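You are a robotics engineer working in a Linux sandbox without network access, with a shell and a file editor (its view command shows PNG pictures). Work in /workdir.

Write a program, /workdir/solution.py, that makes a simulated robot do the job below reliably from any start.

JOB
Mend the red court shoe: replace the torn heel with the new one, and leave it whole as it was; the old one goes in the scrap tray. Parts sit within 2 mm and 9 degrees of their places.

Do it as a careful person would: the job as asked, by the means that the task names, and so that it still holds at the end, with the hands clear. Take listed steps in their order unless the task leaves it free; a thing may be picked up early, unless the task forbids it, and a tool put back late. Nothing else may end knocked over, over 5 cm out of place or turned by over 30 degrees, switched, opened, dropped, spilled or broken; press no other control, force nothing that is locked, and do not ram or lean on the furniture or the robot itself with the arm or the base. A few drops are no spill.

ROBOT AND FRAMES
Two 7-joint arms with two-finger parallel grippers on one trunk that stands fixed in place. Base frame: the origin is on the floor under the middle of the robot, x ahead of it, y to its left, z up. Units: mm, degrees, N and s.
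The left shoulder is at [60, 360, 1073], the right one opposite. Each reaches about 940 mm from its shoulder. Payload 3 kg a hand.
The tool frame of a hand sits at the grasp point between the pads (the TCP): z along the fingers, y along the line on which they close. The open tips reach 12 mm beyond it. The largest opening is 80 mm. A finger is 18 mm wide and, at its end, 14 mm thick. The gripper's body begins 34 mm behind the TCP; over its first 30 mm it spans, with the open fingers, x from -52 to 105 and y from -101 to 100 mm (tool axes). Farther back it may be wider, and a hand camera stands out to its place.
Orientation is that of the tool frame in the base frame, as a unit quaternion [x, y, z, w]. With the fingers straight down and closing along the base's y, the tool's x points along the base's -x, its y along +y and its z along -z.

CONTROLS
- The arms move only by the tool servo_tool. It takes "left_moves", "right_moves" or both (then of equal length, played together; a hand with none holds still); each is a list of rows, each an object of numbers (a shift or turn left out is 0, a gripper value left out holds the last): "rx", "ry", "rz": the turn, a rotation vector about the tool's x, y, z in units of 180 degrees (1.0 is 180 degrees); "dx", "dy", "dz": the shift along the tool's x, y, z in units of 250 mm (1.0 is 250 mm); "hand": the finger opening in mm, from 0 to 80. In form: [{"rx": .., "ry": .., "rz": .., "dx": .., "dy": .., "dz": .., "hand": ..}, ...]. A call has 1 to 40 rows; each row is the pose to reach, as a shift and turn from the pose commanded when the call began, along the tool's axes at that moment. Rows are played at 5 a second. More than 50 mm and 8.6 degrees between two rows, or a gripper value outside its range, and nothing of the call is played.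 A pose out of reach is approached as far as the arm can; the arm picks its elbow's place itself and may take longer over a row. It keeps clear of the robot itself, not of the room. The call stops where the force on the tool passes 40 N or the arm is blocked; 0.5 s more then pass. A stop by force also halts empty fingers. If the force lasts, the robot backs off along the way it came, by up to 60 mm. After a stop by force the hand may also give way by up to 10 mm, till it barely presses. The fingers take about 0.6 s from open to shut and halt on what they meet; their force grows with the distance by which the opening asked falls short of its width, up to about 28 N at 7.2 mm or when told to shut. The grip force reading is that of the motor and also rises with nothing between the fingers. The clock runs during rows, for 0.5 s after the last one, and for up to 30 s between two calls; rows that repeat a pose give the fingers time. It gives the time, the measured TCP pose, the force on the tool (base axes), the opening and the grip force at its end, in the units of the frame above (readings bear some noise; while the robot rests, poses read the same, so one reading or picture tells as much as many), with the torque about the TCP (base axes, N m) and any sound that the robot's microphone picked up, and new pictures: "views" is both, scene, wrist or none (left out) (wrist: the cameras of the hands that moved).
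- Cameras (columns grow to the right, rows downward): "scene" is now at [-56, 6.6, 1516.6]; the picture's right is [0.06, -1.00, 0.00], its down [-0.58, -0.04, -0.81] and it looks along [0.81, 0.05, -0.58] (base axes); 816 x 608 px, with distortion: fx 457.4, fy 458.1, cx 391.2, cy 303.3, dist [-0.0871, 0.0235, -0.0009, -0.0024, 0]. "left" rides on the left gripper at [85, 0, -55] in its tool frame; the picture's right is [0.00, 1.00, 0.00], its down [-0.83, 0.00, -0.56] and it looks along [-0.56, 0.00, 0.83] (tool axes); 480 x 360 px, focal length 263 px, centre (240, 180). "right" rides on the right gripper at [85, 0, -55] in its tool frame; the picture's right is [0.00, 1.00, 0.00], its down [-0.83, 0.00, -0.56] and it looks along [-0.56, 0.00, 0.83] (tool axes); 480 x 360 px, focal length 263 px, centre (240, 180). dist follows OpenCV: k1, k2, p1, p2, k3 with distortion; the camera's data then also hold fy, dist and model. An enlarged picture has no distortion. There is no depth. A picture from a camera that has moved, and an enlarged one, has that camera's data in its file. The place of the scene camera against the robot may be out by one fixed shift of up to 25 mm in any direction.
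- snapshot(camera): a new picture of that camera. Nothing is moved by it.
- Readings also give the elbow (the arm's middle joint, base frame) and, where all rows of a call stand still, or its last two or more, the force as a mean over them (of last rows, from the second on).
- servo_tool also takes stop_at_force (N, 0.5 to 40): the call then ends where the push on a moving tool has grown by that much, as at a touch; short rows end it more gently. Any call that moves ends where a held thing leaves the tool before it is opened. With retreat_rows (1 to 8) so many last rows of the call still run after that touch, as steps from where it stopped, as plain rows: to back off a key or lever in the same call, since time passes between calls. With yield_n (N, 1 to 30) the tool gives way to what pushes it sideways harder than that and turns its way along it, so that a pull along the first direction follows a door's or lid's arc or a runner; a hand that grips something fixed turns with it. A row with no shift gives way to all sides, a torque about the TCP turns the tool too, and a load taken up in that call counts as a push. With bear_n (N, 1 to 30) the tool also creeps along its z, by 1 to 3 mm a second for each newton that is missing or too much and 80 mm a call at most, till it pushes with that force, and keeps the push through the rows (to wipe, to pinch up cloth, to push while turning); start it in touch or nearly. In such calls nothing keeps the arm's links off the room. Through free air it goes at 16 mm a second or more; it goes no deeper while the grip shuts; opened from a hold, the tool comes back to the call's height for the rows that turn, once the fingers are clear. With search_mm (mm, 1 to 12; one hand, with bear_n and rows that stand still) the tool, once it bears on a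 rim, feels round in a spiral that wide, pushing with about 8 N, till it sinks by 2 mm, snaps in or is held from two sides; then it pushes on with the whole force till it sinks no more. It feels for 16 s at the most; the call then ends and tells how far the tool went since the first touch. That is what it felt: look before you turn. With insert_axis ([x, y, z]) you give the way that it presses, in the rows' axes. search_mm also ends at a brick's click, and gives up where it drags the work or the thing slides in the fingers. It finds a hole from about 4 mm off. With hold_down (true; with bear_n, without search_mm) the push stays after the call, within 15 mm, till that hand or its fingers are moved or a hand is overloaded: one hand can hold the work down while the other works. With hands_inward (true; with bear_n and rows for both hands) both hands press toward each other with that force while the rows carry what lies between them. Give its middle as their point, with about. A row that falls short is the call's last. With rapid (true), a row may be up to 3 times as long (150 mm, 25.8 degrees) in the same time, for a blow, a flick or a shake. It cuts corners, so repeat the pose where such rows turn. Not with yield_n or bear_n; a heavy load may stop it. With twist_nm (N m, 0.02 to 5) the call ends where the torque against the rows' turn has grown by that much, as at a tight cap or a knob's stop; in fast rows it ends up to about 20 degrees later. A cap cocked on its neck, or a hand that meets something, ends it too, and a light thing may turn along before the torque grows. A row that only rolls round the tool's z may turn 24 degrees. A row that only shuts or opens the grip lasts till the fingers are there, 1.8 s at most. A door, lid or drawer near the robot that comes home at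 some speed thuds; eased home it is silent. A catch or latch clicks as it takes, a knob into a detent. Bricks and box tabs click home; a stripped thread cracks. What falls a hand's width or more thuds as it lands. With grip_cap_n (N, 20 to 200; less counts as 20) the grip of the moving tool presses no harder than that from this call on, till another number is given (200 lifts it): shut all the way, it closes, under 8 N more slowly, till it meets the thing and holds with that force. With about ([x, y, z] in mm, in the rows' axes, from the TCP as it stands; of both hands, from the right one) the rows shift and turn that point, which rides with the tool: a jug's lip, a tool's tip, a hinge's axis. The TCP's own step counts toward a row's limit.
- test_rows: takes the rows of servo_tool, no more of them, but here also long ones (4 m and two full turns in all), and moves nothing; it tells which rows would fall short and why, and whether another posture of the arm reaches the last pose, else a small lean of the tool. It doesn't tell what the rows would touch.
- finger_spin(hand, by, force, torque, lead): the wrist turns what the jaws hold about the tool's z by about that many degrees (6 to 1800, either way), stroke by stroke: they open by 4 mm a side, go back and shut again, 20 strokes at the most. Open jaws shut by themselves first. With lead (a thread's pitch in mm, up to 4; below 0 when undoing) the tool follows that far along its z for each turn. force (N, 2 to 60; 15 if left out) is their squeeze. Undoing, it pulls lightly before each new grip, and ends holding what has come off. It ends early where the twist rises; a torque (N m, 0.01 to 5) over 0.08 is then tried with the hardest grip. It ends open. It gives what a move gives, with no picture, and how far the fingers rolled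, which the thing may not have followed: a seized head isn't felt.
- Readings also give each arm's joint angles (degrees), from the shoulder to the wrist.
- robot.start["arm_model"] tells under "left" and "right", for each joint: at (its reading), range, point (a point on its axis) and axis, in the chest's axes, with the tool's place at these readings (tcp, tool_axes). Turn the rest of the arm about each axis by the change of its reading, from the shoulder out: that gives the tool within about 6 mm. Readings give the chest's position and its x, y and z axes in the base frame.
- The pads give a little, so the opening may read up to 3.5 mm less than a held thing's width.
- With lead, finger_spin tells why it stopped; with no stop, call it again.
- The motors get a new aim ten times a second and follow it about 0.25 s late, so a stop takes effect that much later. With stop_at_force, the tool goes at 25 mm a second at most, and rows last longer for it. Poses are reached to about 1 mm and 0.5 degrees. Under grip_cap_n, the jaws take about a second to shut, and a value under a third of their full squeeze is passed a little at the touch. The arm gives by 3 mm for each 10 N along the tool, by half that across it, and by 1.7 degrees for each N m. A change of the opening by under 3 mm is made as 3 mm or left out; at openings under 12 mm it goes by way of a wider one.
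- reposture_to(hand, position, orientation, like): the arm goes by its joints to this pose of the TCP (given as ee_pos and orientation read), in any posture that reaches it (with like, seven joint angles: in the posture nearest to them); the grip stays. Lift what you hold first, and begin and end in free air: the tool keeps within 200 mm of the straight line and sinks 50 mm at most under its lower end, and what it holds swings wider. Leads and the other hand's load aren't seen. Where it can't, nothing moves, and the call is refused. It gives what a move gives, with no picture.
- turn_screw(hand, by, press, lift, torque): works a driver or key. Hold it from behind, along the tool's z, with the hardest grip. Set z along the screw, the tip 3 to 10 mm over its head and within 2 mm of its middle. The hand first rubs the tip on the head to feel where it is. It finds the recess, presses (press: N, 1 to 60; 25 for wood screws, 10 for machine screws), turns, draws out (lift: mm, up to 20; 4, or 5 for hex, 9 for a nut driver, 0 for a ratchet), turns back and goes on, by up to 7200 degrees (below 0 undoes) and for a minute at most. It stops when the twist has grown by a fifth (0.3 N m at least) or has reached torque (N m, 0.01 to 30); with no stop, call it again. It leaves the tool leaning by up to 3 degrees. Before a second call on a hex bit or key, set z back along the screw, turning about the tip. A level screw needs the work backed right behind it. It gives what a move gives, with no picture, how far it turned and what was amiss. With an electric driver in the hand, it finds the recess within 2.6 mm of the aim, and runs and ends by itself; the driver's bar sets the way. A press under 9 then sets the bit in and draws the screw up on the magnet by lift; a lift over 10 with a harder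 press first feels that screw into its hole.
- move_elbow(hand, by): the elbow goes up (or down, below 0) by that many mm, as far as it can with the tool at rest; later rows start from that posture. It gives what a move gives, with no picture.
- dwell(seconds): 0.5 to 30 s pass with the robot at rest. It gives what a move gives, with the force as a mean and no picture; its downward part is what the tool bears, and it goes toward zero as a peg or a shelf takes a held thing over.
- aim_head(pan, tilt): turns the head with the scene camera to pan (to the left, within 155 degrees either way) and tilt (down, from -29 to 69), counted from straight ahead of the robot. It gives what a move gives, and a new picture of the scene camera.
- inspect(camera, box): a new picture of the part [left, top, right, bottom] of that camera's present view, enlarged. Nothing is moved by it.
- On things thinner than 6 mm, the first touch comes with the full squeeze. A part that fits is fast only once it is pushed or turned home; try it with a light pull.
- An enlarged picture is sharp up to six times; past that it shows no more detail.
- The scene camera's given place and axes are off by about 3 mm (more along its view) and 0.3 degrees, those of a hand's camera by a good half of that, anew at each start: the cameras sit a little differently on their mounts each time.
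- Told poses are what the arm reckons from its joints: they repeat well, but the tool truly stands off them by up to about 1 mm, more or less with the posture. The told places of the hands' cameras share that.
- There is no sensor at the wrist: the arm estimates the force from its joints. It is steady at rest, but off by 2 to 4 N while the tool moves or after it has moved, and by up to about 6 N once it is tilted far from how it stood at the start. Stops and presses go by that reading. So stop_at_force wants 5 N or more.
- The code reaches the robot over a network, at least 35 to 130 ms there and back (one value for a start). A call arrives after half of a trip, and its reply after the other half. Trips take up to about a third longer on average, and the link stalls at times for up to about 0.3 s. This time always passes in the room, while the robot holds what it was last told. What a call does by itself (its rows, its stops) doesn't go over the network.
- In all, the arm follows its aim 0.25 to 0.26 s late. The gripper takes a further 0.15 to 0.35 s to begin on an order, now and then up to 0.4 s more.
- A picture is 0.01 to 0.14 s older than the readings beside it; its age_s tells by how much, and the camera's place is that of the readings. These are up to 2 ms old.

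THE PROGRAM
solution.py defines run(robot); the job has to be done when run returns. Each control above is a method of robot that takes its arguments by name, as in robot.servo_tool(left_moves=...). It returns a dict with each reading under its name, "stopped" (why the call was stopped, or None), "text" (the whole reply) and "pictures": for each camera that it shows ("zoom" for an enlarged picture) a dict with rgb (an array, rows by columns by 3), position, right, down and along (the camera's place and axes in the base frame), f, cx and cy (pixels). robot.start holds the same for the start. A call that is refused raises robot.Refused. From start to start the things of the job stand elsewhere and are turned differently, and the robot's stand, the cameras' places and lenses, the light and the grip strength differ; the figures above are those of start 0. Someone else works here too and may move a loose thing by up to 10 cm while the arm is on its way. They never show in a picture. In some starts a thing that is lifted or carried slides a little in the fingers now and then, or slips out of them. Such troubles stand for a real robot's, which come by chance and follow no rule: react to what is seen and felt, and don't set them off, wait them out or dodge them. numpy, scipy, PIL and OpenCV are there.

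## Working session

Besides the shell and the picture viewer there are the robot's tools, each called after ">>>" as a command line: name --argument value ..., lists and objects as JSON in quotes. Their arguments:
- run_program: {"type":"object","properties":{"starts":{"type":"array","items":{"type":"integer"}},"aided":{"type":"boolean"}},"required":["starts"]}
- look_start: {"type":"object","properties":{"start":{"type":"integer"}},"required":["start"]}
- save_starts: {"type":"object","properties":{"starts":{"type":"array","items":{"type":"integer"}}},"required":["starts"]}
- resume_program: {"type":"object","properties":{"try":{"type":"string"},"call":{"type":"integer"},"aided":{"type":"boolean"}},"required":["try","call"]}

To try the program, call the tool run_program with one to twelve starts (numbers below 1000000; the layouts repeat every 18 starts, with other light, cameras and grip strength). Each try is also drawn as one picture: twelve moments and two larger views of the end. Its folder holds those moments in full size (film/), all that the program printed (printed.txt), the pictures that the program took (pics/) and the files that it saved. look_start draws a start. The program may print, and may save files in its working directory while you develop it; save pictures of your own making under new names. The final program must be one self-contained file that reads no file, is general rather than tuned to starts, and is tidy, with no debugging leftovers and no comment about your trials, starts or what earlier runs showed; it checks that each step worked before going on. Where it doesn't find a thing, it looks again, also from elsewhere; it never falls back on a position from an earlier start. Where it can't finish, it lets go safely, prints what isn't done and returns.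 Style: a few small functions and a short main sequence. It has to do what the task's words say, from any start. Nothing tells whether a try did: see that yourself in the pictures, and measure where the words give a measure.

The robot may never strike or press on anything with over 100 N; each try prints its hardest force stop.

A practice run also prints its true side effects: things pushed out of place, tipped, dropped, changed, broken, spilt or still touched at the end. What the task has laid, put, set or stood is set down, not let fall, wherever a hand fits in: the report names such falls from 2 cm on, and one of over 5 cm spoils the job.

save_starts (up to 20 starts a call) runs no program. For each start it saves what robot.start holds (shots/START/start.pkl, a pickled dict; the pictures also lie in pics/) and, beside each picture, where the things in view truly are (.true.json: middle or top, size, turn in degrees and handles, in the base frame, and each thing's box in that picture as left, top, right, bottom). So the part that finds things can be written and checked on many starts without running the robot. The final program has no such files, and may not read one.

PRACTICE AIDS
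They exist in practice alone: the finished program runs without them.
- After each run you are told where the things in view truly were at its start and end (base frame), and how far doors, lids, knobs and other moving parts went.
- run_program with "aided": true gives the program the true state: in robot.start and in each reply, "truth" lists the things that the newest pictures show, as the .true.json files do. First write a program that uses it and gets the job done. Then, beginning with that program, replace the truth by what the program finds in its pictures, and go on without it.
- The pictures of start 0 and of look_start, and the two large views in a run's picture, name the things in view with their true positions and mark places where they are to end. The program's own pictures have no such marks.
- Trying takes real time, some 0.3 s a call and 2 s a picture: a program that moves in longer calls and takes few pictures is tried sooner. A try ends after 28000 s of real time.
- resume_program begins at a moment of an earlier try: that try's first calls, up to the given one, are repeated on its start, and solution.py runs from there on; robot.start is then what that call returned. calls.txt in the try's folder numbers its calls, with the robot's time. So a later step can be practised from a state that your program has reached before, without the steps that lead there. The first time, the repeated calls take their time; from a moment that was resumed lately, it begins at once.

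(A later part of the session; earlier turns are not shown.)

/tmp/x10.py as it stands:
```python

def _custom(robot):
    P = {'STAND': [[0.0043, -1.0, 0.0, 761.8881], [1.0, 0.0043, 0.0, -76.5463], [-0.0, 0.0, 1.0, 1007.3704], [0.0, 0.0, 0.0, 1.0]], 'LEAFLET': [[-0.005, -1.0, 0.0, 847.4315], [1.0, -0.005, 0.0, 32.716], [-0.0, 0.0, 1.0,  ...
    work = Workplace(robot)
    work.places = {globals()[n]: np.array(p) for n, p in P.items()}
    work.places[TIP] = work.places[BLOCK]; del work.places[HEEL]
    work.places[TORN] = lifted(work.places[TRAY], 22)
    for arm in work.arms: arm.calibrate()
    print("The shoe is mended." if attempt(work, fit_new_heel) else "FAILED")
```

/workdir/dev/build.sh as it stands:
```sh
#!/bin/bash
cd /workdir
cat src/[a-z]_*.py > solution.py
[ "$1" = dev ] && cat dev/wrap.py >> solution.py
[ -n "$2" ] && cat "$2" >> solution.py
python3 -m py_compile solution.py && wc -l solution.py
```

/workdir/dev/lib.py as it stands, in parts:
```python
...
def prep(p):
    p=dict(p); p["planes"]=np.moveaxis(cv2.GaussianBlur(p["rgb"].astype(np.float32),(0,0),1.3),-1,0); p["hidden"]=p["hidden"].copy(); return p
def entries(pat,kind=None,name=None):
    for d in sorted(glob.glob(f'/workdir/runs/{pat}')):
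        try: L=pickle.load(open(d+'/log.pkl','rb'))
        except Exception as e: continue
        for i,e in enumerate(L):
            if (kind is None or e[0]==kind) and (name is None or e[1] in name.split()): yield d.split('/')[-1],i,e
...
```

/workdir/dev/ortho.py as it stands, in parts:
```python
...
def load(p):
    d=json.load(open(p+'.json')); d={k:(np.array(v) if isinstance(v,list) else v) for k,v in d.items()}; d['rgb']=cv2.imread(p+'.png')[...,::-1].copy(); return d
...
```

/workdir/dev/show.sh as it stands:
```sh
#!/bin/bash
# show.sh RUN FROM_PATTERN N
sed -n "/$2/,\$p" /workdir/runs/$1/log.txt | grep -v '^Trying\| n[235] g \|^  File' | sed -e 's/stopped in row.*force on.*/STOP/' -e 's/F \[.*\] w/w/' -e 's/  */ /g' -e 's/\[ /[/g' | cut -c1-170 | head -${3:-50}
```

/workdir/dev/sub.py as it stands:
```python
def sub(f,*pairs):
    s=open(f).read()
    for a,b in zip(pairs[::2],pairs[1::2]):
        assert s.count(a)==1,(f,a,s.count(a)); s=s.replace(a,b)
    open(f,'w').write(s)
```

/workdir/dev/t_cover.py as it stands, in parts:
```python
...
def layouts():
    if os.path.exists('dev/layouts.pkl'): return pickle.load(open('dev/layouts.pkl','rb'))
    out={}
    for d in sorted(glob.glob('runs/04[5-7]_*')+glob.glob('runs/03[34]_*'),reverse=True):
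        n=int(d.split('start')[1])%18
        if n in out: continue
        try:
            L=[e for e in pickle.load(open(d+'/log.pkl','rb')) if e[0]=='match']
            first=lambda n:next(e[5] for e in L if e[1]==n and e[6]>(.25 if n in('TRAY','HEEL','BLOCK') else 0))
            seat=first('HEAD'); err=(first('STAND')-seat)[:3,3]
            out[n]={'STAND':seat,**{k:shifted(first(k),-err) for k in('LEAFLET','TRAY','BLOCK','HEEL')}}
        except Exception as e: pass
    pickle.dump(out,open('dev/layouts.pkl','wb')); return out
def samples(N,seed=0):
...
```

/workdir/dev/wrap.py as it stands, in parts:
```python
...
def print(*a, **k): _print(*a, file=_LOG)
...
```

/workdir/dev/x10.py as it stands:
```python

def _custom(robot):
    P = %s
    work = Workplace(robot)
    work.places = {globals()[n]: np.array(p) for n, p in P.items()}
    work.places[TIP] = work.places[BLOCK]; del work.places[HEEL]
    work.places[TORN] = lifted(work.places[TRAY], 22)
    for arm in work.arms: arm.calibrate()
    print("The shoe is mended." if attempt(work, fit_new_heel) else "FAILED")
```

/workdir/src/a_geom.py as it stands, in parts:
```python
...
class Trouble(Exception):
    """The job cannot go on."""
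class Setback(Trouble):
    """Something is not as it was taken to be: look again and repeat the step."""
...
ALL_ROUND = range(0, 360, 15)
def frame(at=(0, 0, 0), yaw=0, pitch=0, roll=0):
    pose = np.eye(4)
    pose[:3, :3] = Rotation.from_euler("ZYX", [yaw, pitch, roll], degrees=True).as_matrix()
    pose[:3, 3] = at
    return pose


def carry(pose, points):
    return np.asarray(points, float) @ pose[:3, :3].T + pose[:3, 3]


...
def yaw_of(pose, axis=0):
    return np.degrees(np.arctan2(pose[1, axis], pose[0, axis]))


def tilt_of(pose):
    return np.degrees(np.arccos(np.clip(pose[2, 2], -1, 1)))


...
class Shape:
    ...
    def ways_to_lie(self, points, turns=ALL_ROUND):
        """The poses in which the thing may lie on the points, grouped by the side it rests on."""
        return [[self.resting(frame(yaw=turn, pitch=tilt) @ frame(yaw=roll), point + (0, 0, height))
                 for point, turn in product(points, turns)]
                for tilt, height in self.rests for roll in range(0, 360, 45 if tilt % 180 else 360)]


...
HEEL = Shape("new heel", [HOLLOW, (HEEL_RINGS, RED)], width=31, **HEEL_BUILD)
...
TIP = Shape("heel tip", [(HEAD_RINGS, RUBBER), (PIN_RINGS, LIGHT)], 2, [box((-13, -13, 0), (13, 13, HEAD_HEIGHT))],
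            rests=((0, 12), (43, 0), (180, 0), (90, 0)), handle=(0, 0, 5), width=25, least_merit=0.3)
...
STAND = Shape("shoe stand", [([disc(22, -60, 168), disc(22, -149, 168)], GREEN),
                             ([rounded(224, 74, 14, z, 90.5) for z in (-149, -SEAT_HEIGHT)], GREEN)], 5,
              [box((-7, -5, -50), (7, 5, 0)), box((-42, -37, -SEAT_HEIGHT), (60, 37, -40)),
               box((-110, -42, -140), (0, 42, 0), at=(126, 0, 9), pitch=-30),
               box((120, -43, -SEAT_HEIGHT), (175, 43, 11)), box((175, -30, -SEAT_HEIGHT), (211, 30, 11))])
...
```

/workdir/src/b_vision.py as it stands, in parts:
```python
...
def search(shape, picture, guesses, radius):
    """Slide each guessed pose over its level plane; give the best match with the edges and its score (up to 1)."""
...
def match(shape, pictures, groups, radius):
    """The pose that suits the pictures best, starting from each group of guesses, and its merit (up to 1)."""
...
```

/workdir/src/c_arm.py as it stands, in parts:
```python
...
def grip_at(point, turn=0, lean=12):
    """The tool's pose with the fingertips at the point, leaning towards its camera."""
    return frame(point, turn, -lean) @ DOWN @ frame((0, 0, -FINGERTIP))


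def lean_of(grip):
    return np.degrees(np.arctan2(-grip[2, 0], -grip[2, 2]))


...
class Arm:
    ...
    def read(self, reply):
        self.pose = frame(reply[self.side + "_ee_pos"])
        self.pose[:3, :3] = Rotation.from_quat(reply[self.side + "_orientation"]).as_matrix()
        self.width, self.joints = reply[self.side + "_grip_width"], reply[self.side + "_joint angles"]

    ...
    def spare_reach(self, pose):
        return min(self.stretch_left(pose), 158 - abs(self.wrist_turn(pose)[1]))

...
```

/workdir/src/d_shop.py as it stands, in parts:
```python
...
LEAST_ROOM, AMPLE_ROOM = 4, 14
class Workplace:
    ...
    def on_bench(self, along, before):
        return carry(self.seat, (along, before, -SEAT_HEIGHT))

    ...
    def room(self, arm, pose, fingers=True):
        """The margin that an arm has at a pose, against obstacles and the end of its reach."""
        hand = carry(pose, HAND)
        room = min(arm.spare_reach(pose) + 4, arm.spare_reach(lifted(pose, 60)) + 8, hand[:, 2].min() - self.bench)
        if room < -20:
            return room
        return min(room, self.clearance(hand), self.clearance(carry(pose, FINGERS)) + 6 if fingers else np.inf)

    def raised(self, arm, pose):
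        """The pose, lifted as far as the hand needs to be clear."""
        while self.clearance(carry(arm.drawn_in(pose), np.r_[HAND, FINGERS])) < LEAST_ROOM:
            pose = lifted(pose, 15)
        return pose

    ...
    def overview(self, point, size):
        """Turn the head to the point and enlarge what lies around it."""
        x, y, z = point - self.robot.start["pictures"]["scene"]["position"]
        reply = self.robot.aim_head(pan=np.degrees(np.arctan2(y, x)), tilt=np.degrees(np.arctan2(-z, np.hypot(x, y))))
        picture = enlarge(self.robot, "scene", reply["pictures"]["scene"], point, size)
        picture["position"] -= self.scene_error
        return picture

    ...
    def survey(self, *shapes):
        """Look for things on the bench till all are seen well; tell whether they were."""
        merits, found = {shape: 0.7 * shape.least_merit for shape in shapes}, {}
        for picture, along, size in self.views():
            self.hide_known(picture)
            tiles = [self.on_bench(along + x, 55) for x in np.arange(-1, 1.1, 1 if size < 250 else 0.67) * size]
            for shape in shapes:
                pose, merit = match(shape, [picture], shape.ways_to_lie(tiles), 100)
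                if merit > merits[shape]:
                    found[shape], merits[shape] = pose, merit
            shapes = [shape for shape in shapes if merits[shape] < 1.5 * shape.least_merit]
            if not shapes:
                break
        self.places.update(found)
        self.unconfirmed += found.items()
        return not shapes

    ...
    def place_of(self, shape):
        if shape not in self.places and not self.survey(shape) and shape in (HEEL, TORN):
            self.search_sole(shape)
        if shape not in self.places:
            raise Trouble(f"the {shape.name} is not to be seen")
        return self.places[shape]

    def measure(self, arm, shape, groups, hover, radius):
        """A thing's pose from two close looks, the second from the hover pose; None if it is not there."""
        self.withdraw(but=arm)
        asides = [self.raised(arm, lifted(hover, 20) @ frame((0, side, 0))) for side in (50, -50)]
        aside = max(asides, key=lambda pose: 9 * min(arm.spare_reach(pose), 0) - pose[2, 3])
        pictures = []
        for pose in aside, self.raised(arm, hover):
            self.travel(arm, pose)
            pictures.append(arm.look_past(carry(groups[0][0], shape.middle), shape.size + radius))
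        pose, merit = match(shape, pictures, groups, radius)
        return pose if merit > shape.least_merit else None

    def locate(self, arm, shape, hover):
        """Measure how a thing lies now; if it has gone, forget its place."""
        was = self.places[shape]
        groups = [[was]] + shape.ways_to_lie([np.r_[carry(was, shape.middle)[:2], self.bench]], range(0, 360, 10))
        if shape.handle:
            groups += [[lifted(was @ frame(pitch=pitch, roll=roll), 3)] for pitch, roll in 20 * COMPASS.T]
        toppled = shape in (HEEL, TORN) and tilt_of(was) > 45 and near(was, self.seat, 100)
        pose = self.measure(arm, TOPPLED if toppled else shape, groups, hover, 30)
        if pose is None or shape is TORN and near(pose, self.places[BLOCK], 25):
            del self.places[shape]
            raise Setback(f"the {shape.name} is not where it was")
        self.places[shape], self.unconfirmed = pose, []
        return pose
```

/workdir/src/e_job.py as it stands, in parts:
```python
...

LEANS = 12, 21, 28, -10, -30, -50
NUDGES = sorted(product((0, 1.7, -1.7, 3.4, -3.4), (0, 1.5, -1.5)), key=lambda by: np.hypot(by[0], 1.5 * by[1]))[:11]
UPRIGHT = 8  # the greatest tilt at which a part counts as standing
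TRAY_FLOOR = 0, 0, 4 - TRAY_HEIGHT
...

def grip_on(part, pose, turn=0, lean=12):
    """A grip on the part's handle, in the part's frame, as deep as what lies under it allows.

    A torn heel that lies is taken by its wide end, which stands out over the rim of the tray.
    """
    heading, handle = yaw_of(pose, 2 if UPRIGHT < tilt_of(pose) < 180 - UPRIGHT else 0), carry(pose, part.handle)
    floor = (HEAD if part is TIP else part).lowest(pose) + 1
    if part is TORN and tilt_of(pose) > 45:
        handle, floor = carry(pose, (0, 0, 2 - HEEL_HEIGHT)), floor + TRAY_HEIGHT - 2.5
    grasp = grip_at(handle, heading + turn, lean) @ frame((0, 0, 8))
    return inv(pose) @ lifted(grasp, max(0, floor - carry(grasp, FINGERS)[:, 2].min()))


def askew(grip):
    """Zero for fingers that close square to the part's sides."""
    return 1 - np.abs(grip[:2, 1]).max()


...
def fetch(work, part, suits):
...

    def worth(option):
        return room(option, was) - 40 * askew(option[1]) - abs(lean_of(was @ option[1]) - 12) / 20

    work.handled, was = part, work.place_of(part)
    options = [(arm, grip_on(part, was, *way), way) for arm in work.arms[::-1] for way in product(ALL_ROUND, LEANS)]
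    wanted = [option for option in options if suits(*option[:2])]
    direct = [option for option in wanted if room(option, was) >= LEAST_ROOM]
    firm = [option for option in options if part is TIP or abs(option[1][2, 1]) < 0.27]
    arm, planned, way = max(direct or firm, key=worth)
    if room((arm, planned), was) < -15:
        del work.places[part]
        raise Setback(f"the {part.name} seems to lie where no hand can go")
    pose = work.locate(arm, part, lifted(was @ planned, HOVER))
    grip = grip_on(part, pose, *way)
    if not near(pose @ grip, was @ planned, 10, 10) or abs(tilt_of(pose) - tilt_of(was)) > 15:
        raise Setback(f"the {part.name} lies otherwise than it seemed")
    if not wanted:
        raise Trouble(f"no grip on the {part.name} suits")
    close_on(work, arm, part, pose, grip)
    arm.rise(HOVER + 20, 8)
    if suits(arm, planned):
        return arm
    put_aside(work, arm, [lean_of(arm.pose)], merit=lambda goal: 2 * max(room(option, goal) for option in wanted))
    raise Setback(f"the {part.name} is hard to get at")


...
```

```bash
cd /workdir; dev/show.sh 070_start101 '== fit_new_heel' 44 | cut -c1-140; ls runs/070_start101/film
```

```text
== fit_new_heel #4 t170
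 match new heel r100 merit 0.38 3s [798.6 191.2 863.1] ypr [-17.1 -11.9 -137.2] mid [791.3 177.1 879.7] truth@6 [801. 162. 873.] y76 t0 [3]
== stand_up #6 t171
 !! Setback the new heel seems to lie where no hand can go
== fit_new_heel #6 t171
 match new heel r100 merit 0.09 2s [800.9 189.3 862.4] ypr [96.1 -39.1 161.4] mid [795. 175.4 879.8] truth@8 [801. 162. 873.] y76 t0 [4]
 match new heel r100 merit 0.06 2s [626.7 -190.7 863.1] ypr [152.3 -56.6 123.5] mid [626.8 -212.4 870.7] truth@10 [801. 162. 873.] y76 t0 [5
 match new heel r100 merit 0.12 2s [785.4 184.9 874.5] ypr [36.8 52.5 -117.3] mid [804.7 173.8 880.4] truth@12 [801. 162. 873.] y76 t0 [6]
 match new heel r100 merit 0.13 2s [785.8 193.8 862.8] ypr [-146.6 -50. 119. ] mid [803.7 181.4 870.5] truth@14 [801. 162. 873.] y76 t0 [7]
 match new heel r100 merit 0.11 2s [820.1 -139.4 863.8] ypr [141.8 65. 166.1] mid [800.5 -131. 872.6] truth@16 [801. 162. 873.] y76 t0 [8]
 match new heel r100 merit 0.09 2s [785.3 183.1 862.8] ypr [-3.9 -17.2 -112.6] mid [781.9 162. 871.4] truth@18 [801. 162. 873.] y76 t0 [9]
 match new heel r100 merit 0.15 2s [773.1 139.4 862.4] ypr [-76.9 -68.7 147.5] mid [781.2 159.5 870.1] truth@21 [801. 162. 873.] y76 t0 [10]
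 match new heel r100 merit 0.10 2s [801. 160.9 896.4] ypr [77.1 -0. -0. ] mid [801.2 161.6 873.4] truth@23 [801. 162. 873.] y76 t0 [11]
 match heel lying on the sole r30 merit 0.04 1s [778.6 -42.3 980.8] ypr [45.4 0.1 -104.7] mid [795. -57.4 986.7] [12, 13]
== stand_up #28 t219
 !! Setback the new heel seems to lie where no hand can go
== fit_new_heel #28 t219
 match new heel r100 merit 0.06 2s [603.6 -230.8 862.8] ypr [0.7 10.5 138.9] mid [607.2 -215.6 879.7] truth@31 [801. 162. 873.] y76 t0 [14]
 match new heel r100 merit 0.07 2s [626.9 -190.5 863.1] ypr [13.2 -30.9 -110.6] mid [628.4 -212.3 870.4] truth@33 [801. 162. 873.] y76 t0 [1
 match new heel r100 merit 0.13 2s [784.2 191. 863.1] ypr [70.9 -35.5 -126. ] mid [799.4 178.1 874.5] truth@35 [801. 162. 873.] y76 t0 [16]
 match new heel r100 merit 0.07 1s [783.9 193.4 863.8] ypr [-76.1 64. 142.9] mid [801.4 180.4 871.2] truth@37 [801. 162. 873.] y76 t0 [17]
 match new heel r100 merit 0.10 2s [819.9 -140.5 862.4] ypr [1.8 -66.7 157.1] mid [800.5 -132.1 871.4] truth@39 [801. 162. 873.] y76 t0 [18]
 match new heel r100 merit 0.07 2s [787.4 -158.7 874.5] ypr [-119. 39.1 117.1] mid [801.8 -174.9 882.2] truth@41 [801. 162. 873.] y76 t0 [19
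 match new heel r100 merit 0.07 3s [698.3 35.6 874.5] ypr [-60.2 37.5 -119.9] mid [684.7 19.1 883.2] truth@44 [801. 162. 873.] y76 t0 [20]
 match new heel r100 merit 0.10 3s [776.7 142.6 862.8] ypr [-19.6 0.2 108.1] mid [784.7 162.9 869.9] truth@46 [801. 162. 873.] y76 t0 [21]
 match heel lying on the sole r30 merit 0.05 1s [715. -21.7 977.7] ypr [-97.8 -1.4 109.2] mid [736.4 -25.1 985.3] [22, 23]
 !! Trouble the new heel is not to be seen
FAILED
calls 51 time 272.2
00_0s.png
01_25s.png
02_47s.png
03_73s.png
04_92s.png
05_122s.png
06_145s.png
07_171s.png
08_181s.png
09_224s.png
10_232s.png
11_272s.png
```

```bash
cd /workdir; python3 - <<'E'
import cv2,numpy as np
a=cv2.imread('runs/070_start101/fit03.jpg'); b=cv2.imread('runs/070_start101/fit11.jpg'); print(a.shape,b.shape)
a=cv2.resize(a[200:500,100:500],(640,480)); b=cv2.resize(b,(640,480))
cv2.imwrite('/tmp/m.png',np.hstack([a,b]))
E
cat > /tmp/t.py <<'E'
exec(open('dev/lib.py').read())
e=[e for _,_,e in entries('070_start101','match')][0]
pics=[prep(p) for p in e[2]]
for g in e[3]:
    p,m=match(HEEL,pics,[g],100); print(round(tilt_of(g[0])),round(m,2),round(search(HEEL,pics[0],g,100)[1],2),carry(p,HEEL.middle),round(tilt_of(p)),round(yaw_of(p)))
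E
python3 /tmp/t.py
```

```text
(606, 816, 3) (360, 480, 3)
0 0.18 0.22 [829.2 176.7 873.4] 0 -57
108 0 0.35 [ 706.1 -256.3  870.2] 108 180
108 0.25 0.34 [781.1 171.9 891.5] 139 -125
108 0.23 0.36 [802.7 179.2 870.4] 109 -127
108 0.29 0.39 [790.9 175.2 879.5] 134 92
108 0.19 0.36 [794.6 177.5 877.3] 129 80
108 0.38 0.45 [791.3 177.1 879.7] 136 -17
108 0.33 0.39 [791.6 177.4 879.3] 136 -19
108 0 0.35 [ 706.1 -256.3  881.1] 108 -107
```

View /tmp/m.png

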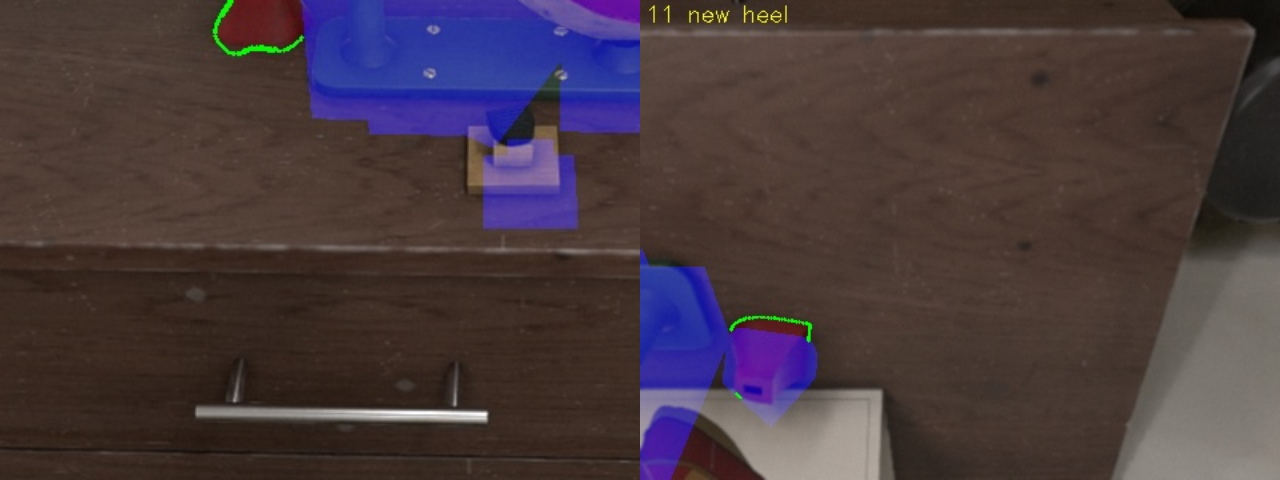

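```bash
cd /workdir; python3 - <<'E'
exec(open('dev/sub.py').read())
sub('src/d_shop.py',
'''self.on_bench(along + x, 55) for x''','''self.on_bench(along + x, 45) for x''',
'''shape.ways_to_lie(tiles), 100)''','''shape.ways_to_lie(tiles), 115)''',
'''the second from the hover pose; None if it is not there."""''','''the second from the hover pose; None if it is not seen."""''',
'''        pictures = []
        for pose in aside, self.raised(arm, hover):
''','''        pictures = []
        for pose in aside, self.raised(arm, hover):
            if arm.spare_reach(pose) < -40:
                return None
''',
'''is not where it was")''','''is not found where it was expected")''')
sub('src/e_job.py',
'''    if room((arm, planned), was) < -15:
        del work.places[part]
        raise Setback(f"the {part.name} seems to lie where no hand can go")
''','',
'''    if not wanted:
        raise Trouble(f"no grip on the {part.name} suits")
''','''    if not wanted or room((arm, grip), pose) < -20:
        raise Trouble(f"there is no room for a hand at the {part.name}")
''')
sub('dev/x10.py','''    work.places = {globals''','''    picture = work.overview(np.array([700, 0, 900]), 300); seat = np.array(P["STAND"])
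    work.scene_error = (match(STAND, [picture], [[seat]], 50)[0] - seat)[:3, 3]
    work.places = {globals''')
import pickle
P=pickle.load(open('dev/layouts.pkl','rb'))[11]
open('/tmp/x10.py','w').write(open('dev/x10.py').read()%str({k:v.round(4).tolist() for k,v in P.items()}))
E
dev/build.sh dev /tmp/x10.py
```

```text
1101 solution.py
```

>>> resume_program --try "065_start101" --call 85 --aided true

```text
start 101: the program ran to its end; ended at 266 s after 50 calls; force stops 0; side effects: none; picture: runs/071_start101/film.png
truly, at the start (base frame, mm): new heel middle [719.0, 189.0, 873.0], turned 88.0 degrees; small heel tip middle [761.0, -76.0, 1006.0], turned 90.0 degrees; torn heel middle [761.0, -76.0, 984.0], turned 90.0 degrees; scrap tray top [722.0, -192.0, 854.0], turned -96.0 degrees; red court shoe middle [762.0, 15.0, 945.0], turned 90.0 degrees; scrap tray middle [722.0, -192.0, 864.0], turned -96.0 degrees
truly, at the end (base frame, mm): new heel middle [801.0, 162.0, 873.0], turned 76.0 degrees; small heel tip middle [668.0, 4.0, 872.0], turned 15.0 degrees; torn heel middle [722.0, -192.0, 877.0], turned 90.0 degrees; scrap tray top [722.0, -192.0, 854.0], turned -96.0 degrees; red court shoe middle [762.0, 15.0, 945.0], turned 90.0 degrees; leaflet middle [940.0, 31.0, 983.0], turned -90.0 degrees; drilled block middle [667.0, 3.0, 862.0], turned -88.0 degrees; top stock chest drawer middle [755.0, 100.0, 723.0], slid to 0.0 (shut 0.0, open 343.0); scrap tray middle [722.0, -192.0, 864.0], turned -96.0 degrees
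truly, parts that move: top stock chest drawer slides from 0 (shut) to 343 (open) mm: 0 at the start, 0 to 0 on the way, 0 at the end; second stock chest drawer slides from 0 (shut) to 343 (open) mm: 0 at the start, 0 to 0 on the way, 0 at the end
```

```bash
cd /workdir; dev/show.sh 071_start101 '== fit_new_heel' 40 | cut -c1-140
```

```text
== fit_new_heel #6 t171
 match new heel r115 merit 0.45 6s [802. 162.3 896.4] ypr [167.1 -0. -0. ] mid [801.3 162.5 873.4] truth@8 [801. 162. 873.] y76 t0 [4]
 match new heel r30 merit 0.75 2s [801.8 161.2 895.7] ypr [76.3 -0. 0. ] mid [802. 161.9 872.7] truth@12 [801. 162. 873.] y76 t0 [5, 6]
 !! Setback the new heel lies otherwise than it seemed
== fit_new_heel #12 t186
 match new heel r30 merit 0.78 2s [801.8 161.2 895.5] ypr [76.3 -0. 0. ] mid [802. 161.9 872.5] truth@16 [801. 162. 873.] y76 t0 [7, 8]
== close_on #16 t191 left turn -60 lean -10 world 16 -10 room -13
 #18 t197 l n37 g6 [781.5 166.5 1027.6] w 62.0 STOP
 !! Setback the fingers did not get hold of the new heel
== fit_new_heel #19 t199
 match new heel r30 merit 0.80 2s [801.5 161.2 895.8] ypr [76.1 -0. 0. ] mid [801.7 161.9 872.8] truth@23 [801. 162. 873.] y76 t0 [9, 10]
== close_on #23 t207 left turn 150 lean -10 world -134 -10 room -18
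 #25 t212 l n37 g6 [800.8 160.2 979.9] w 62.0 STOP
 !! Setback the fingers did not get hold of the new heel
== fit_new_heel #26 t214
 match new heel r30 merit 0.30 2s [801.7 161.3 894.8] ypr [76.1 -0. -0. ] mid [801.9 162. 871.8] truth@30 [801. 162. 873.] y76 t0 [11, 12]
== close_on #30 t222 left turn 60 lean -50 world 136 -50 room -16
 #32 t227 l n37 g6 [799.3 163.3 1029.7] w 62.0 STOP
 !! Setback the fingers did not get hold of the new heel
== fit_new_heel #33 t229
 match new heel r30 merit 0.75 1s [801.6 161.6 896.1] ypr [77.6 -0. -0. ] mid [801.8 162.3 873.1] truth@38 [801. 162. 873.] y76 t0 [13, 14]
== close_on #38 t241 left turn -120 lean 28 world -42 28 room -19
 #40 t246 l n37 g6 [799.9 163.3 1029.9] w 62.0 STOP
 !! Setback the fingers did not get hold of the new heel
== fit_new_heel #41 t248
 match new heel r30 merit 0.78 2s [800.8 161.2 895.5] ypr [76.1 -0. -0. ] mid [800.9 161.9 872.5] truth@47 [801. 162. 873.] y76 t0 [15, 16]
 !! Trouble there is no room for a hand at the new heel
FAILED
calls 47 time 265.9
```

```bash
cd /workdir; python3 - <<'E'
exec(open('dev/sub.py').read())
sub('src/e_job.py',
'def grip_on(part, pose, turn=0, lean=12):','def grip_on(part, pose, turn=0, lean=12, roll=0):',
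'''    grasp = grip_at(handle, heading + turn, lean) @ frame((0, 0, 8))
''','''    grasp = frame(handle, heading + turn, roll=roll) @ grip_at((0, 0, 0), 0, lean) @ frame((0, 0, 8))
''')
E
cat > dev/t_cover2.py <<'E'
exec(open('dev/t_cover.py').read().split('if __name__')[0])
from multiprocessing import Pool
S=[(n,w,p,xy) for n,w,p,xy in samples(40,1) if xy[0]<290 and xy[1]<75]
def best(w,p,rolls):
    return max((w.room(a,p@grip_on(HEEL,p,t,l,r)),t,l,r) for a in w.arms for t in ALL_ROUND for l in LEANS for r in rolls)
def f(k):
    n,w,p,xy=S[k]; b=best(w,p,(0,))
    if b[0]>=2: return None
    return n,np.round(xy),b,best(w,p,(-15,15)),best(w,p,(-24,24))
with Pool() as P: res=[r for r in P.map(f,range(len(S))) if r]
print(len(S),len(res),[[sum(max(r[2][0],r[k][0])<t for r in res) for t in(2,0,-3)] for k in(2,3,4)])
for r in sorted(res,key=lambda r:r[2][0])[:14]: print(r[0],r[1],*[f"{b[0]:.0f}({b[1]},{b[2]},{b[3]})" for b in r[2:]])
E
time OMP_NUM_THREADS=1 OPENBLAS_NUM_THREADS=1 python3 dev/t_cover2.py
```

```text
176 50 [[np.int64(50), np.int64(36), np.int64(27)], [np.int64(24), np.int64(18), np.int64(6)], [np.int64(20), np.int64(12), np.int64(3)]]
17 [228. -49.] -16(135,-50,0) -4(135,-50,15) -6(285,28,24)
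17 [228. -42.] -14(120,-50,0) -5(135,-50,15) -4(285,28,24)
1 [235. -41.] -14(225,-50,0) -7(105,-10,-15) -3(0,28,24)
15 [238. -54.] -13(180,-50,0) -7(60,-10,-15) 0(75,-10,-24)
1 [241. -40.] -11(105,-10,0) -6(15,28,15) -1(0,21,24)
1 [234. -32.] -10(225,-50,0) -7(0,28,15) 1(120,-30,-24)
15 [251. -58.] -9(180,-50,0) 3(60,-10,-15) 4(60,-10,-24)
6 [228.   8.] -8(195,28,0) -2(60,-50,15) -3(345,-30,-24)
17 [235. -38.] -7(120,-50,0) -1(135,-50,15) 2(285,28,24)
15 [269. -55.] -7(60,-10,0) 4(60,-10,-15) 10(75,-10,-24)
17 [245. -65.] -7(105,-50,0) -2(120,-50,-15) -2(210,-10,24)
17 [229.  13.] -6(285,28,0) -1(165,-50,15) -2(315,28,-24)
11 [246. -34.] -6(45,-50,0) -0(195,28,15) 5(180,21,24)
12 [244. -29.] -6(90,-50,0) 4(75,-50,15) 5(225,28,24)
real	1m32.413s
user	2m31.525s
sys	0m0.189s
```

```bash
cd /workdir; python3 - <<'E'
exec(open('dev/sub.py').read())
sub('src/e_job.py',
'''    def worth(option):
        return room(option, was) - 40 * askew(option[1]) - abs(lean_of(was @ option[1]) - 12) / 20

    work.handled, was = part, work.place_of(part)
    options = [(arm, grip_on(part, was, *way), way) for arm in work.arms[::-1] for way in product(ALL_ROUND, LEANS)]
    wanted = [option for option in options if suits(*option[:2])]
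    direct = [option for option in wanted if room(option, was) >= LEAST_ROOM]
    firm = [option for option in options if part is TIP or abs(option[1][2, 1]) < 0.27]
    arm, planned, way = max(direct or firm, key=worth)
''','''    def worth(option):
        space, (_, lean, roll) = room(option, was), option[2]
        return space + 3 * min(space - LEAST_ROOM, 0) - 40 * askew(option[1]) - abs(lean - 12) / 20 - abs(roll) / 3

    def options(*rolls):
        ways = product(work.arms[::-1], product(ALL_ROUND, LEANS, rolls))
        return [(arm, grip_on(part, was, *way), way) for arm, way in ways]

    work.handled, was = part, work.place_of(part)
    wanted = [option for option in options(0) if suits(*option[:2])]
    direct = [option for option in wanted if room(option, was) >= LEAST_ROOM]
    firm = [option for option in options(0) if part is TIP or abs(option[1][2, 1]) < 0.27]
    rolled = options(-ROLL, ROLL) if part is not TIP and tilt_of(was) < UPRIGHT else []
    arm, planned, way = max(direct or firm + rolled, key=worth)
''',
'''LEANS = 12, 21, 28, -10, -30, -50
''','''LEANS = 12, 21, 28, -10, -30, -50
ROLL = 24  # a sideways tilt of the hand, for a heel that stands in a corner
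''')
E
dev/build.sh dev /tmp/x10.py
```

```text
1107 solution.py
```

>>> resume_program --try "065_start101" --call 85 --aided true

```text
start 101: the program ran to its end; ended at 270 s after 49 calls; force stops 0; side effects: none; picture: runs/072_start101/film.png
truly, at the start (base frame, mm): new heel middle [719.0, 189.0, 873.0], turned 88.0 degrees; small heel tip middle [761.0, -76.0, 1006.0], turned 90.0 degrees; torn heel middle [761.0, -76.0, 984.0], turned 90.0 degrees; scrap tray top [722.0, -192.0, 854.0], turned -96.0 degrees; red court shoe middle [762.0, 15.0, 945.0], turned 90.0 degrees; scrap tray middle [722.0, -192.0, 864.0], turned -96.0 degrees
truly, at the end (base frame, mm): new heel middle [761.0, -76.0, 984.0], turned 90.0 degrees; small heel tip middle [668.0, 4.0, 872.0], turned 15.0 degrees; torn heel middle [722.0, -192.0, 877.0], turned 90.0 degrees; scrap tray top [722.0, -192.0, 854.0], turned -96.0 degrees; red court shoe middle [762.0, 15.0, 945.0], turned 90.0 degrees; scrap tray middle [722.0, -192.0, 864.0], turned -96.0 degrees; drilled block middle [667.0, 3.0, 862.0], turned -88.0 degrees; leaflet middle [940.0, 31.0, 983.0], turned -90.0 degrees; top stock chest drawer middle [755.0, 100.0, 723.0], slid to 0.0 (shut 0.0, open 343.0)
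truly, parts that move: top stock chest drawer slides from 0 (shut) to 343 (open) mm: 0 at the start, 0 to 0 on the way, 0 at the end; second stock chest drawer slides from 0 (shut) to 343 (open) mm: 0 at the start, 0 to 0 on the way, 0 at the end
```

```bash
cd /workdir; dev/show.sh 072_start101 '== fit_new_heel' 40 | cut -c1-140
```

```text
== fit_new_heel #6 t171
 match new heel r115 merit 0.48 6s [801.5 161.6 896.4] ypr [76.6 -0. 0. ] mid [801.6 162.3 873.4] truth@8 [801. 162. 873.] y76 t0 [4]
 match new heel r30 merit 0.71 2s [801.5 161.6 896.4] ypr [76. -0. -0.] mid [801.7 162.3 873.4] truth@12 [801. 162. 873.] y76 t0 [5, 6]
== close_on #12 t187 left turn -177 lean 28 world -101 28 room -2
 #14 t198 l n37 g6 [800.4 163.7 911.9] w 62.0 
 #15 t202 l n13 g6 [799.5 163.3 887.8] w 62.0 
 MOVED new heel @15 [801.0, 162.0, 873.0] y76.0 -> @16 [809.0, 161.0, 879.0] y84.0 t14
 #17 t206 HELD new heel [6.4 -1.2 21.1 18. -172.9] hand z 952
== set_down #17 t206 [702.5 243.1 906.6] ypr [76. 6.3 23.4]
 #18 t211 HELD new heel [7. -0.5 21.4 5. 175.3] hand z 938
 #19 t217 l n24 g6 [697.6 246.3 897.8] w 30.7 STOP
 !! Setback the new heel is hard to get at
== fit_new_heel #21 t220
== stand_up #21 t220
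 match new heel r30 merit 0.79 1s [694.9 240.9 896.2] ypr [84.4 -0. 0. ] mid [695. 241.7 873.2] truth@25 [695. 242. 873.] y84 t0 [7, 8]
 !! Setback the new heel lies otherwise than it seemed
== fit_new_heel #25 t226
 match new heel r30 merit 0.78 1s [694.8 241.1 896.4] ypr [84.3 -0. 0. ] mid [694.8 241.9 873.4] truth@29 [695. 242. 873.] y84 t0 [9, 10]
== close_on #29 t231 left turn -90 lean 21 world -6 21 room 32
 #31 t238 l n19 g6 [692.6 240.8 889. ] w 61.7 
 #33 t242 HELD new heel [3.3 -0.1 14.7 0. 90.8] hand z 953
 match post's bore r7 merit 0.87 0s [761.6 -76.5 1007.8] ypr [89.7 0. -0. ] mid [761.6 -76.5 1007.5] [11, 12]
== insert #37 t248
 #39 t258 l n37 g5 [759.6 -76.4 1016.5] w 32.0 
 #40 t262 l n22 g5 [759. -76.4 999.9] w 32.0 STOP
 match new heel r30 merit 0.62 2s [761.4 -76.8 1006.9] ypr [90.2 0. 0. ] mid [761.4 -76.1 983.9] truth@46 [761. -76. 984.] y90 t0 [13, 14]
The shoe is mended.
calls 46 time 269.7
```

```bash
cd /workdir; mkdir -p dev/src_v6; cp src/*.py dev/src_v6/; cat dev/mk.sh dev/drop.py
```

```text
#!/bin/bash
sed -e "s/@MODES@/$1/" -e "s/@STOP@/$2/" /workdir/dev/drop.py > /tmp/drop.py; /workdir/dev/build.sh dev /tmp/drop.py

import random
_MODES = "@MODES@"
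_play = Arm.play
def _pick(arm):
    if "mode" not in _D:
        _D["rnd"] = rnd = random.Random(int(1e3 * norm(arm.first_pose[:3, 3])) + 1); _D["todo"] = sorted(_MODES); _D["mode"] = None; _D["left"] = 0
    if _D["left"] <= 0 and _D["todo"] and (_D["mode"] is None or not arm.load):
        _D["mode"] = _D["todo"].pop(0); _D["left"] = _D["rnd"].uniform(*{"A": (150, 330), "B": (120, 330), "C": (40, 300), "D": (20, 130)}[_D["mode"]])
        print("MODE", _D["mode"], _D["left"])
    fitted = HEEL in _D["work"].places and near(_D["work"].places[HEEL], _D["work"].seat, 15) if STAND in _D["work"].places else False
    return {"A": arm.load is TIP and not fitted, "B": arm.load is TORN, "C": arm.load is HEEL, "D": arm.load is TIP and fitted}[_D["mode"]]
def _play2(self, poses, opening=None, **options):
    if _pick(self) and _D["left"] > 0 and not options:
        last = self.pose
        for i, p in enumerate(poses):
            _D["left"] -= norm((p - last)[:3, 3]); last = p
            if _D["left"] <= 0:
                _play(self, poses[:i + 1]); print("   DROP at", _show(self.pose @ DOWN))
                _play(self, [self.pose] * 3, min(80, self.width + 14)); _play(self, [self.pose] * 4, 0)
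                return False
    return _play(self, poses, opening, **options)
Arm.play = _play2
_attempt = attempt
def attempt(work, step):
    ok = _attempt(work, step)
    if "@STOP@" == step.__name__: print("The shoe is mended." if ok else "FAILED"); raise SystemExit
    return ok
```

```bash
cd /workdir; dev/mk.sh A park_tip
```

```text
1124 solution.py
```

>>> run_program --starts '[1,2,3,5,6,9,10,13]' --aided true

```text
start 1: the program ran to its end; ended at 219 s after 63 calls; force stops 0; side effects: none; picture: runs/073_start1/film.png
truly, at the start (base frame, mm): new heel middle [719.0, 233.0, 873.0], turned -90.0 degrees; small heel tip middle [761.0, -27.0, 1006.0], turned 90.0 degrees; torn heel middle [761.0, -26.0, 984.0], turned 90.0 degrees; scrap tray top [731.0, -136.0, 854.0], turned -87.0 degrees; scrap tray middle [731.0, -136.0, 864.0], turned -87.0 degrees; red court shoe middle [762.0, 65.0, 945.0], turned 90.0 degrees
truly, at the end (base frame, mm): new heel middle [719.0, 233.0, 873.0], turned -90.0 degrees; small heel tip middle [677.0, 198.0, 858.0], turned -76.0 degrees; torn heel middle [761.0, -26.0, 984.0], turned 90.0 degrees; scrap tray top [731.0, -136.0, 854.0], turned -87.0 degrees; drilled block middle [656.0, 92.0, 862.0], turned -94.0 degrees; red court shoe middle [762.0, 65.0, 945.0], turned 90.0 degrees; top stock chest drawer middle [755.0, 150.0, 723.0], slid to 0.0 (shut 0.0, open 343.0); leaflet middle [940.0, 107.0, 983.0], turned -90.0 degrees; scrap tray middle [731.0, -136.0, 864.0], turned -87.0 degrees; second stock chest drawer middle [755.0, 150.0, 547.0], slid to 0.0 (shut 0.0, open 343.0)
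truly, parts that move: top stock chest drawer slides from 0 (shut) to 343 (open) mm: 0 at the start, 0 to 0 on the way, 0 at the end; second stock chest drawer slides from 0 (shut) to 343 (open) mm: 0 at the start, 0 to 0 on the way, 0 at the end

start 2: the program ran to its end; ended at 594 s after 134 calls; force stops 0; side effects: none; picture: runs/073_start2/film.png
truly, at the start (base frame, mm): new heel middle [614.0, 83.0, 873.0], turned 123.0 degrees; small heel tip middle [711.0, -76.0, 1006.0], turned 90.0 degrees; torn heel middle [711.0, -76.0, 984.0], turned 90.0 degrees; scrap tray top [665.0, -190.0, 854.0], turned -91.0 degrees; red court shoe middle [712.0, 15.0, 945.0], turned 90.0 degrees; scrap tray middle [665.0, -190.0, 864.0], turned -91.0 degrees; drilled block middle [620.0, -58.0, 862.0], turned -76.0 degrees; leaflet middle [880.0, 48.0, 983.0], turned -88.0 degrees
truly, at the end (base frame, mm): new heel middle [614.0, 83.0, 873.0], turned 123.0 degrees; small heel tip middle [662.0, -125.0, 862.0], turned 122.0 degrees; torn heel middle [711.0, -76.0, 984.0], turned 90.0 degrees; scrap tray top [666.0, -190.0, 854.0], turned -91.0 degrees; scrap tray middle [666.0, -190.0, 864.0], turned -91.0 degrees; drilled block middle [620.0, -58.0, 862.0], turned -76.0 degrees; red court shoe middle [712.0, 15.0, 945.0], turned 90.0 degrees; leaflet middle [880.0, 48.0, 983.0], turned -88.0 degrees; top stock chest drawer middle [705.0, 100.0, 723.0], slid to 0.0 (shut 0.0, open 343.0)
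truly, parts that move: top stock chest drawer slides from 0 (shut) to 343 (open) mm: 0 at the start, 0 to 0 on the way, 0 at the end; second stock chest drawer slides from 0 (shut) to 343 (open) mm: 0 at the start, 0 to 0 on the way, 0 at the end

start 3: the program ran to its end; ended at 336 s after 95 calls; force stops 0; side effects: re tip is still touched; picture: runs/073_start3/film.png
truly, at the start (base frame, mm): new heel middle [606.0, 148.0, 873.0], turned -50.0 degrees; small heel tip middle [711.0, -27.0, 1006.0], turned 90.0 degrees; torn heel middle [711.0, -26.0, 984.0], turned 90.0 degrees; scrap tray top [679.0, -135.0, 854.0], turned -89.0 degrees; scrap tray middle [679.0, -135.0, 864.0], turned -89.0 degrees; red court shoe middle [712.0, 65.0, 945.0], turned 90.0 degrees; drilled block middle [607.0, 59.0, 862.0], turned -66.0 degrees
truly, at the end (base frame, mm): new heel middle [606.0, 148.0, 873.0], turned -50.0 degrees; small heel tip middle [658.0, 24.0, 924.0], turned -158.0 degrees; torn heel middle [713.0, -26.0, 984.0], turned 91.0 degrees; scrap tray top [679.0, -135.0, 854.0], turned -89.0 degrees; red court shoe middle [712.0, 65.0, 945.0], turned 91.0 degrees; drilled block middle [607.0, 59.0, 862.0], turned -66.0 degrees; scrap tray middle [679.0, -135.0, 864.0], turned -89.0 degrees; leaflet middle [873.0, 107.0, 983.0], turned -90.0 degrees; top stock chest drawer middle [705.0, 150.0, 723.0], slid to 0.0 (shut 0.0, open 343.0); second stock chest drawer middle [705.0, 150.0, 547.0], slid to 0.0 (shut 0.0, open 343.0)
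truly, parts that move: top stock chest drawer slides from 0 (shut) to 343 (open) mm: 0 at the start, 0 to 0 on the way, 0 at the end; second stock chest drawer slides from 0 (shut) to 343 (open) mm: 0 at the start, 0 to 0 on the way, 0 at the end

start 5: the program ran to its end; ended at 564 s after 142 calls; force stops 0; side effects: none; picture: runs/073_start5/film.png
truly, at the start (base frame, mm): new heel middle [729.0, 179.0, 873.0], turned -50.0 degrees; small heel tip middle [711.0, -177.0, 1006.0], turned 90.0 degrees; torn heel middle [711.0, -176.0, 984.0], turned 90.0 degrees; scrap tray top [643.0, -291.0, 854.0], turned -95.0 degrees; red court shoe middle [712.0, -85.0, 945.0], turned 90.0 degrees; scrap tray middle [643.0, -291.0, 864.0], turned -95.0 degrees; drilled block middle [598.0, -150.0, 862.0], turned -73.0 degrees
truly, at the end (base frame, mm): new heel middle [729.0, 179.0, 873.0], turned -50.0 degrees; small heel tip middle [584.0, 102.0, 860.0], turned -163.0 degrees; torn heel middle [711.0, -176.0, 984.0], turned 90.0 degrees; scrap tray top [643.0, -291.0, 854.0], turned -95.0 degrees; scrap tray middle [643.0, -291.0, 864.0], turned -95.0 degrees; drilled block middle [598.0, -150.0, 862.0], turned -73.0 degrees; red court shoe middle [712.0, -85.0, 945.0], turned 90.0 degrees; leaflet middle [891.0, -109.0, 983.0], turned -90.0 degrees; top stock chest drawer middle [705.0, 0.0, 723.0], slid to 0.0 (shut 0.0, open 343.0)
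truly, parts that move: top stock chest drawer slides from 0 (shut) to 343 (open) mm: 0 at the start, 0 to 0 on the way, 0 at the end; second stock chest drawer slides from 0 (shut) to 343 (open) mm: 0 at the start, 0 to 0 on the way, 0 at the end

start 6: the program ran to its end; ended at 700 s after 156 calls; force stops 0; side effects: none; picture: runs/073_start6/film.png
truly, at the start (base frame, mm): new heel middle [725.0, 230.0, 873.0], turned 80.0 degrees; small heel tip middle [761.0, -77.0, 1006.0], turned 90.0 degrees; torn heel middle [761.0, -76.0, 984.0], turned 90.0 degrees; scrap tray top [713.0, -185.0, 854.0], turned -81.0 degrees; scrap tray middle [713.0, -185.0, 864.0], turned -81.0 degrees
truly, at the end (base frame, mm): new heel middle [725.0, 230.0, 873.0], turned 80.0 degrees; small heel tip middle [702.0, 5.0, 866.0], turned -175.0 degrees; torn heel middle [761.0, -76.0, 984.0], turned 90.0 degrees; scrap tray top [713.0, -185.0, 854.0], turned -81.0 degrees; red court shoe middle [762.0, 14.0, 945.0], turned 90.0 degrees; drilled block middle [666.0, 1.0, 862.0], turned -111.0 degrees; scrap tray middle [713.0, -185.0, 864.0], turned -81.0 degrees; leaflet middle [934.0, -5.0, 983.0], turned -94.0 degrees; top stock chest drawer middle [755.0, 100.0, 723.0], slid to 0.0 (shut 0.0, open 343.0); second stock chest drawer middle [755.0, 100.0, 547.0], slid to 0.0 (shut 0.0, open 343.0)
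truly, parts that move: top stock chest drawer slides from 0 (shut) to 343 (open) mm: 0 at the start, 0 to 0 on the way, 0 at the end; second stock chest drawer slides from 0 (shut) to 343 (open) mm: 0 at the start, 0 to 0 on the way, 0 at the end

start 9: the program ran to its end; ended at 694 s after 147 calls; force stops 0; side effects: re tip on the floor; picture: runs/073_start9/film.png
truly, at the start (base frame, mm): new heel middle [683.0, 289.0, 873.0], turned 65.0 degrees; small heel tip middle [711.0, -27.0, 1006.0], turned 90.0 degrees; torn heel middle [711.0, -26.0, 984.0], turned 90.0 degrees; scrap tray top [637.0, -130.0, 854.0], turned -91.0 degrees; red court shoe middle [712.0, 65.0, 945.0], turned 90.0 degrees; drilled block middle [602.0, 101.0, 862.0], turned -69.0 degrees; scrap tray middle [637.0, -130.0, 864.0], turned -91.0 degrees
truly, at the end (base frame, mm): new heel middle [683.0, 289.0, 873.0], turned 65.0 degrees; small heel tip middle [944.0, 666.0, 10.0], turned 147.0 degrees; torn heel middle [711.0, -26.0, 984.0], turned 90.0 degrees; scrap tray top [637.0, -130.0, 854.0], turned -91.0 degrees; red court shoe middle [712.0, 65.0, 945.0], turned 90.0 degrees; drilled block middle [602.0, 101.0, 862.0], turned -69.0 degrees; leaflet middle [887.0, 147.0, 983.0], turned -93.0 degrees
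truly, parts that move: top stock chest drawer slides from 0 (shut) to 343 (open) mm: 0 at the start, 0 to 0 on the way, 0 at the end; second stock chest drawer slides from 0 (shut) to 343 (open) mm: 0 at the start, 0 to 0 on the way, 0 at the end

start 10: the program ran to its end; ended at 150 s after 50 calls; force stops 0; side effects: none; picture: runs/073_start10/film.png
truly, at the start (base frame, mm): new heel middle [693.0, 215.0, 873.0], turned 75.0 degrees; small heel tip middle [761.0, -77.0, 1006.0], turned 90.0 degrees; torn heel middle [761.0, -76.0, 984.0], turned 90.0 degrees; scrap tray top [724.0, -190.0, 854.0], turned -94.0 degrees; scrap tray middle [724.0, -190.0, 864.0], turned -94.0 degrees; red court shoe middle [762.0, 15.0, 945.0], turned 90.0 degrees; drilled block middle [654.0, -59.0, 862.0], turned -75.0 degrees
truly, at the end (base frame, mm): new heel middle [693.0, 215.0, 873.0], turned 75.0 degrees; small heel tip middle [701.0, -41.0, 858.0], turned -23.0 degrees; torn heel middle [762.0, -76.0, 984.0], turned 90.0 degrees; scrap tray top [724.0, -190.0, 854.0], turned -94.0 degrees; red court shoe middle [762.0, 14.0, 945.0], turned 90.0 degrees; drilled block middle [653.0, -59.0, 862.0], turned -75.0 degrees; scrap tray middle [724.0, -190.0, 864.0], turned -94.0 degrees; top stock chest drawer middle [755.0, 100.0, 723.0], slid to 0.0 (shut 0.0, open 343.0); leaflet middle [944.0, 92.0, 983.0], turned -92.0 degrees; second stock chest drawer middle [755.0, 100.0, 547.0], slid to 0.0 (shut 0.0, open 343.0)
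truly, parts that move: top stock chest drawer slides from 0 (shut) to 343 (open) mm: 0 at the start, 0 to 0 on the way, 0 at the end; second stock chest drawer slides from 0 (shut) to 343 (open) mm: 0 at the start, 0 to 0 on the way, 0 at the end

start 13: the program ran to its end; ended at 707 s after 148 calls; force stops 0; side effects: re tip on the floor; picture: runs/073_start13/film.png
truly, at the start (base frame, mm): new heel middle [627.0, 203.0, 873.0], turned 150.0 degrees; small heel tip middle [711.0, -77.0, 1006.0], turned 90.0 degrees; torn heel middle [711.0, -76.0, 984.0], turned 90.0 degrees; scrap tray top [675.0, -190.0, 854.0], turned -87.0 degrees; red court shoe middle [712.0, 15.0, 945.0], turned 90.0 degrees; scrap tray middle [675.0, -190.0, 864.0], turned -87.0 degrees; drilled block middle [614.0, 39.0, 862.0], turned -104.0 degrees; leaflet middle [871.0, -4.0, 983.0], turned -89.0 degrees
truly, at the end (base frame, mm): new heel middle [627.0, 203.0, 873.0], turned 150.0 degrees; torn heel middle [712.0, -76.0, 984.0], turned 90.0 degrees; scrap tray top [675.0, -190.0, 854.0], turned -87.0 degrees; red court shoe middle [712.0, 15.0, 945.0], turned 90.0 degrees; drilled block middle [614.0, 38.0, 862.0], turned -104.0 degrees
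truly, parts that move: top stock chest drawer slides from 0 (shut) to 343 (open) mm: 0 at the start, 0 to 0 on the way, -0 at the end; second stock chest drawer slides from 0 (shut) to 343 (open) mm: 0 at the start, 0 to 0 on the way, 0 at the end
```

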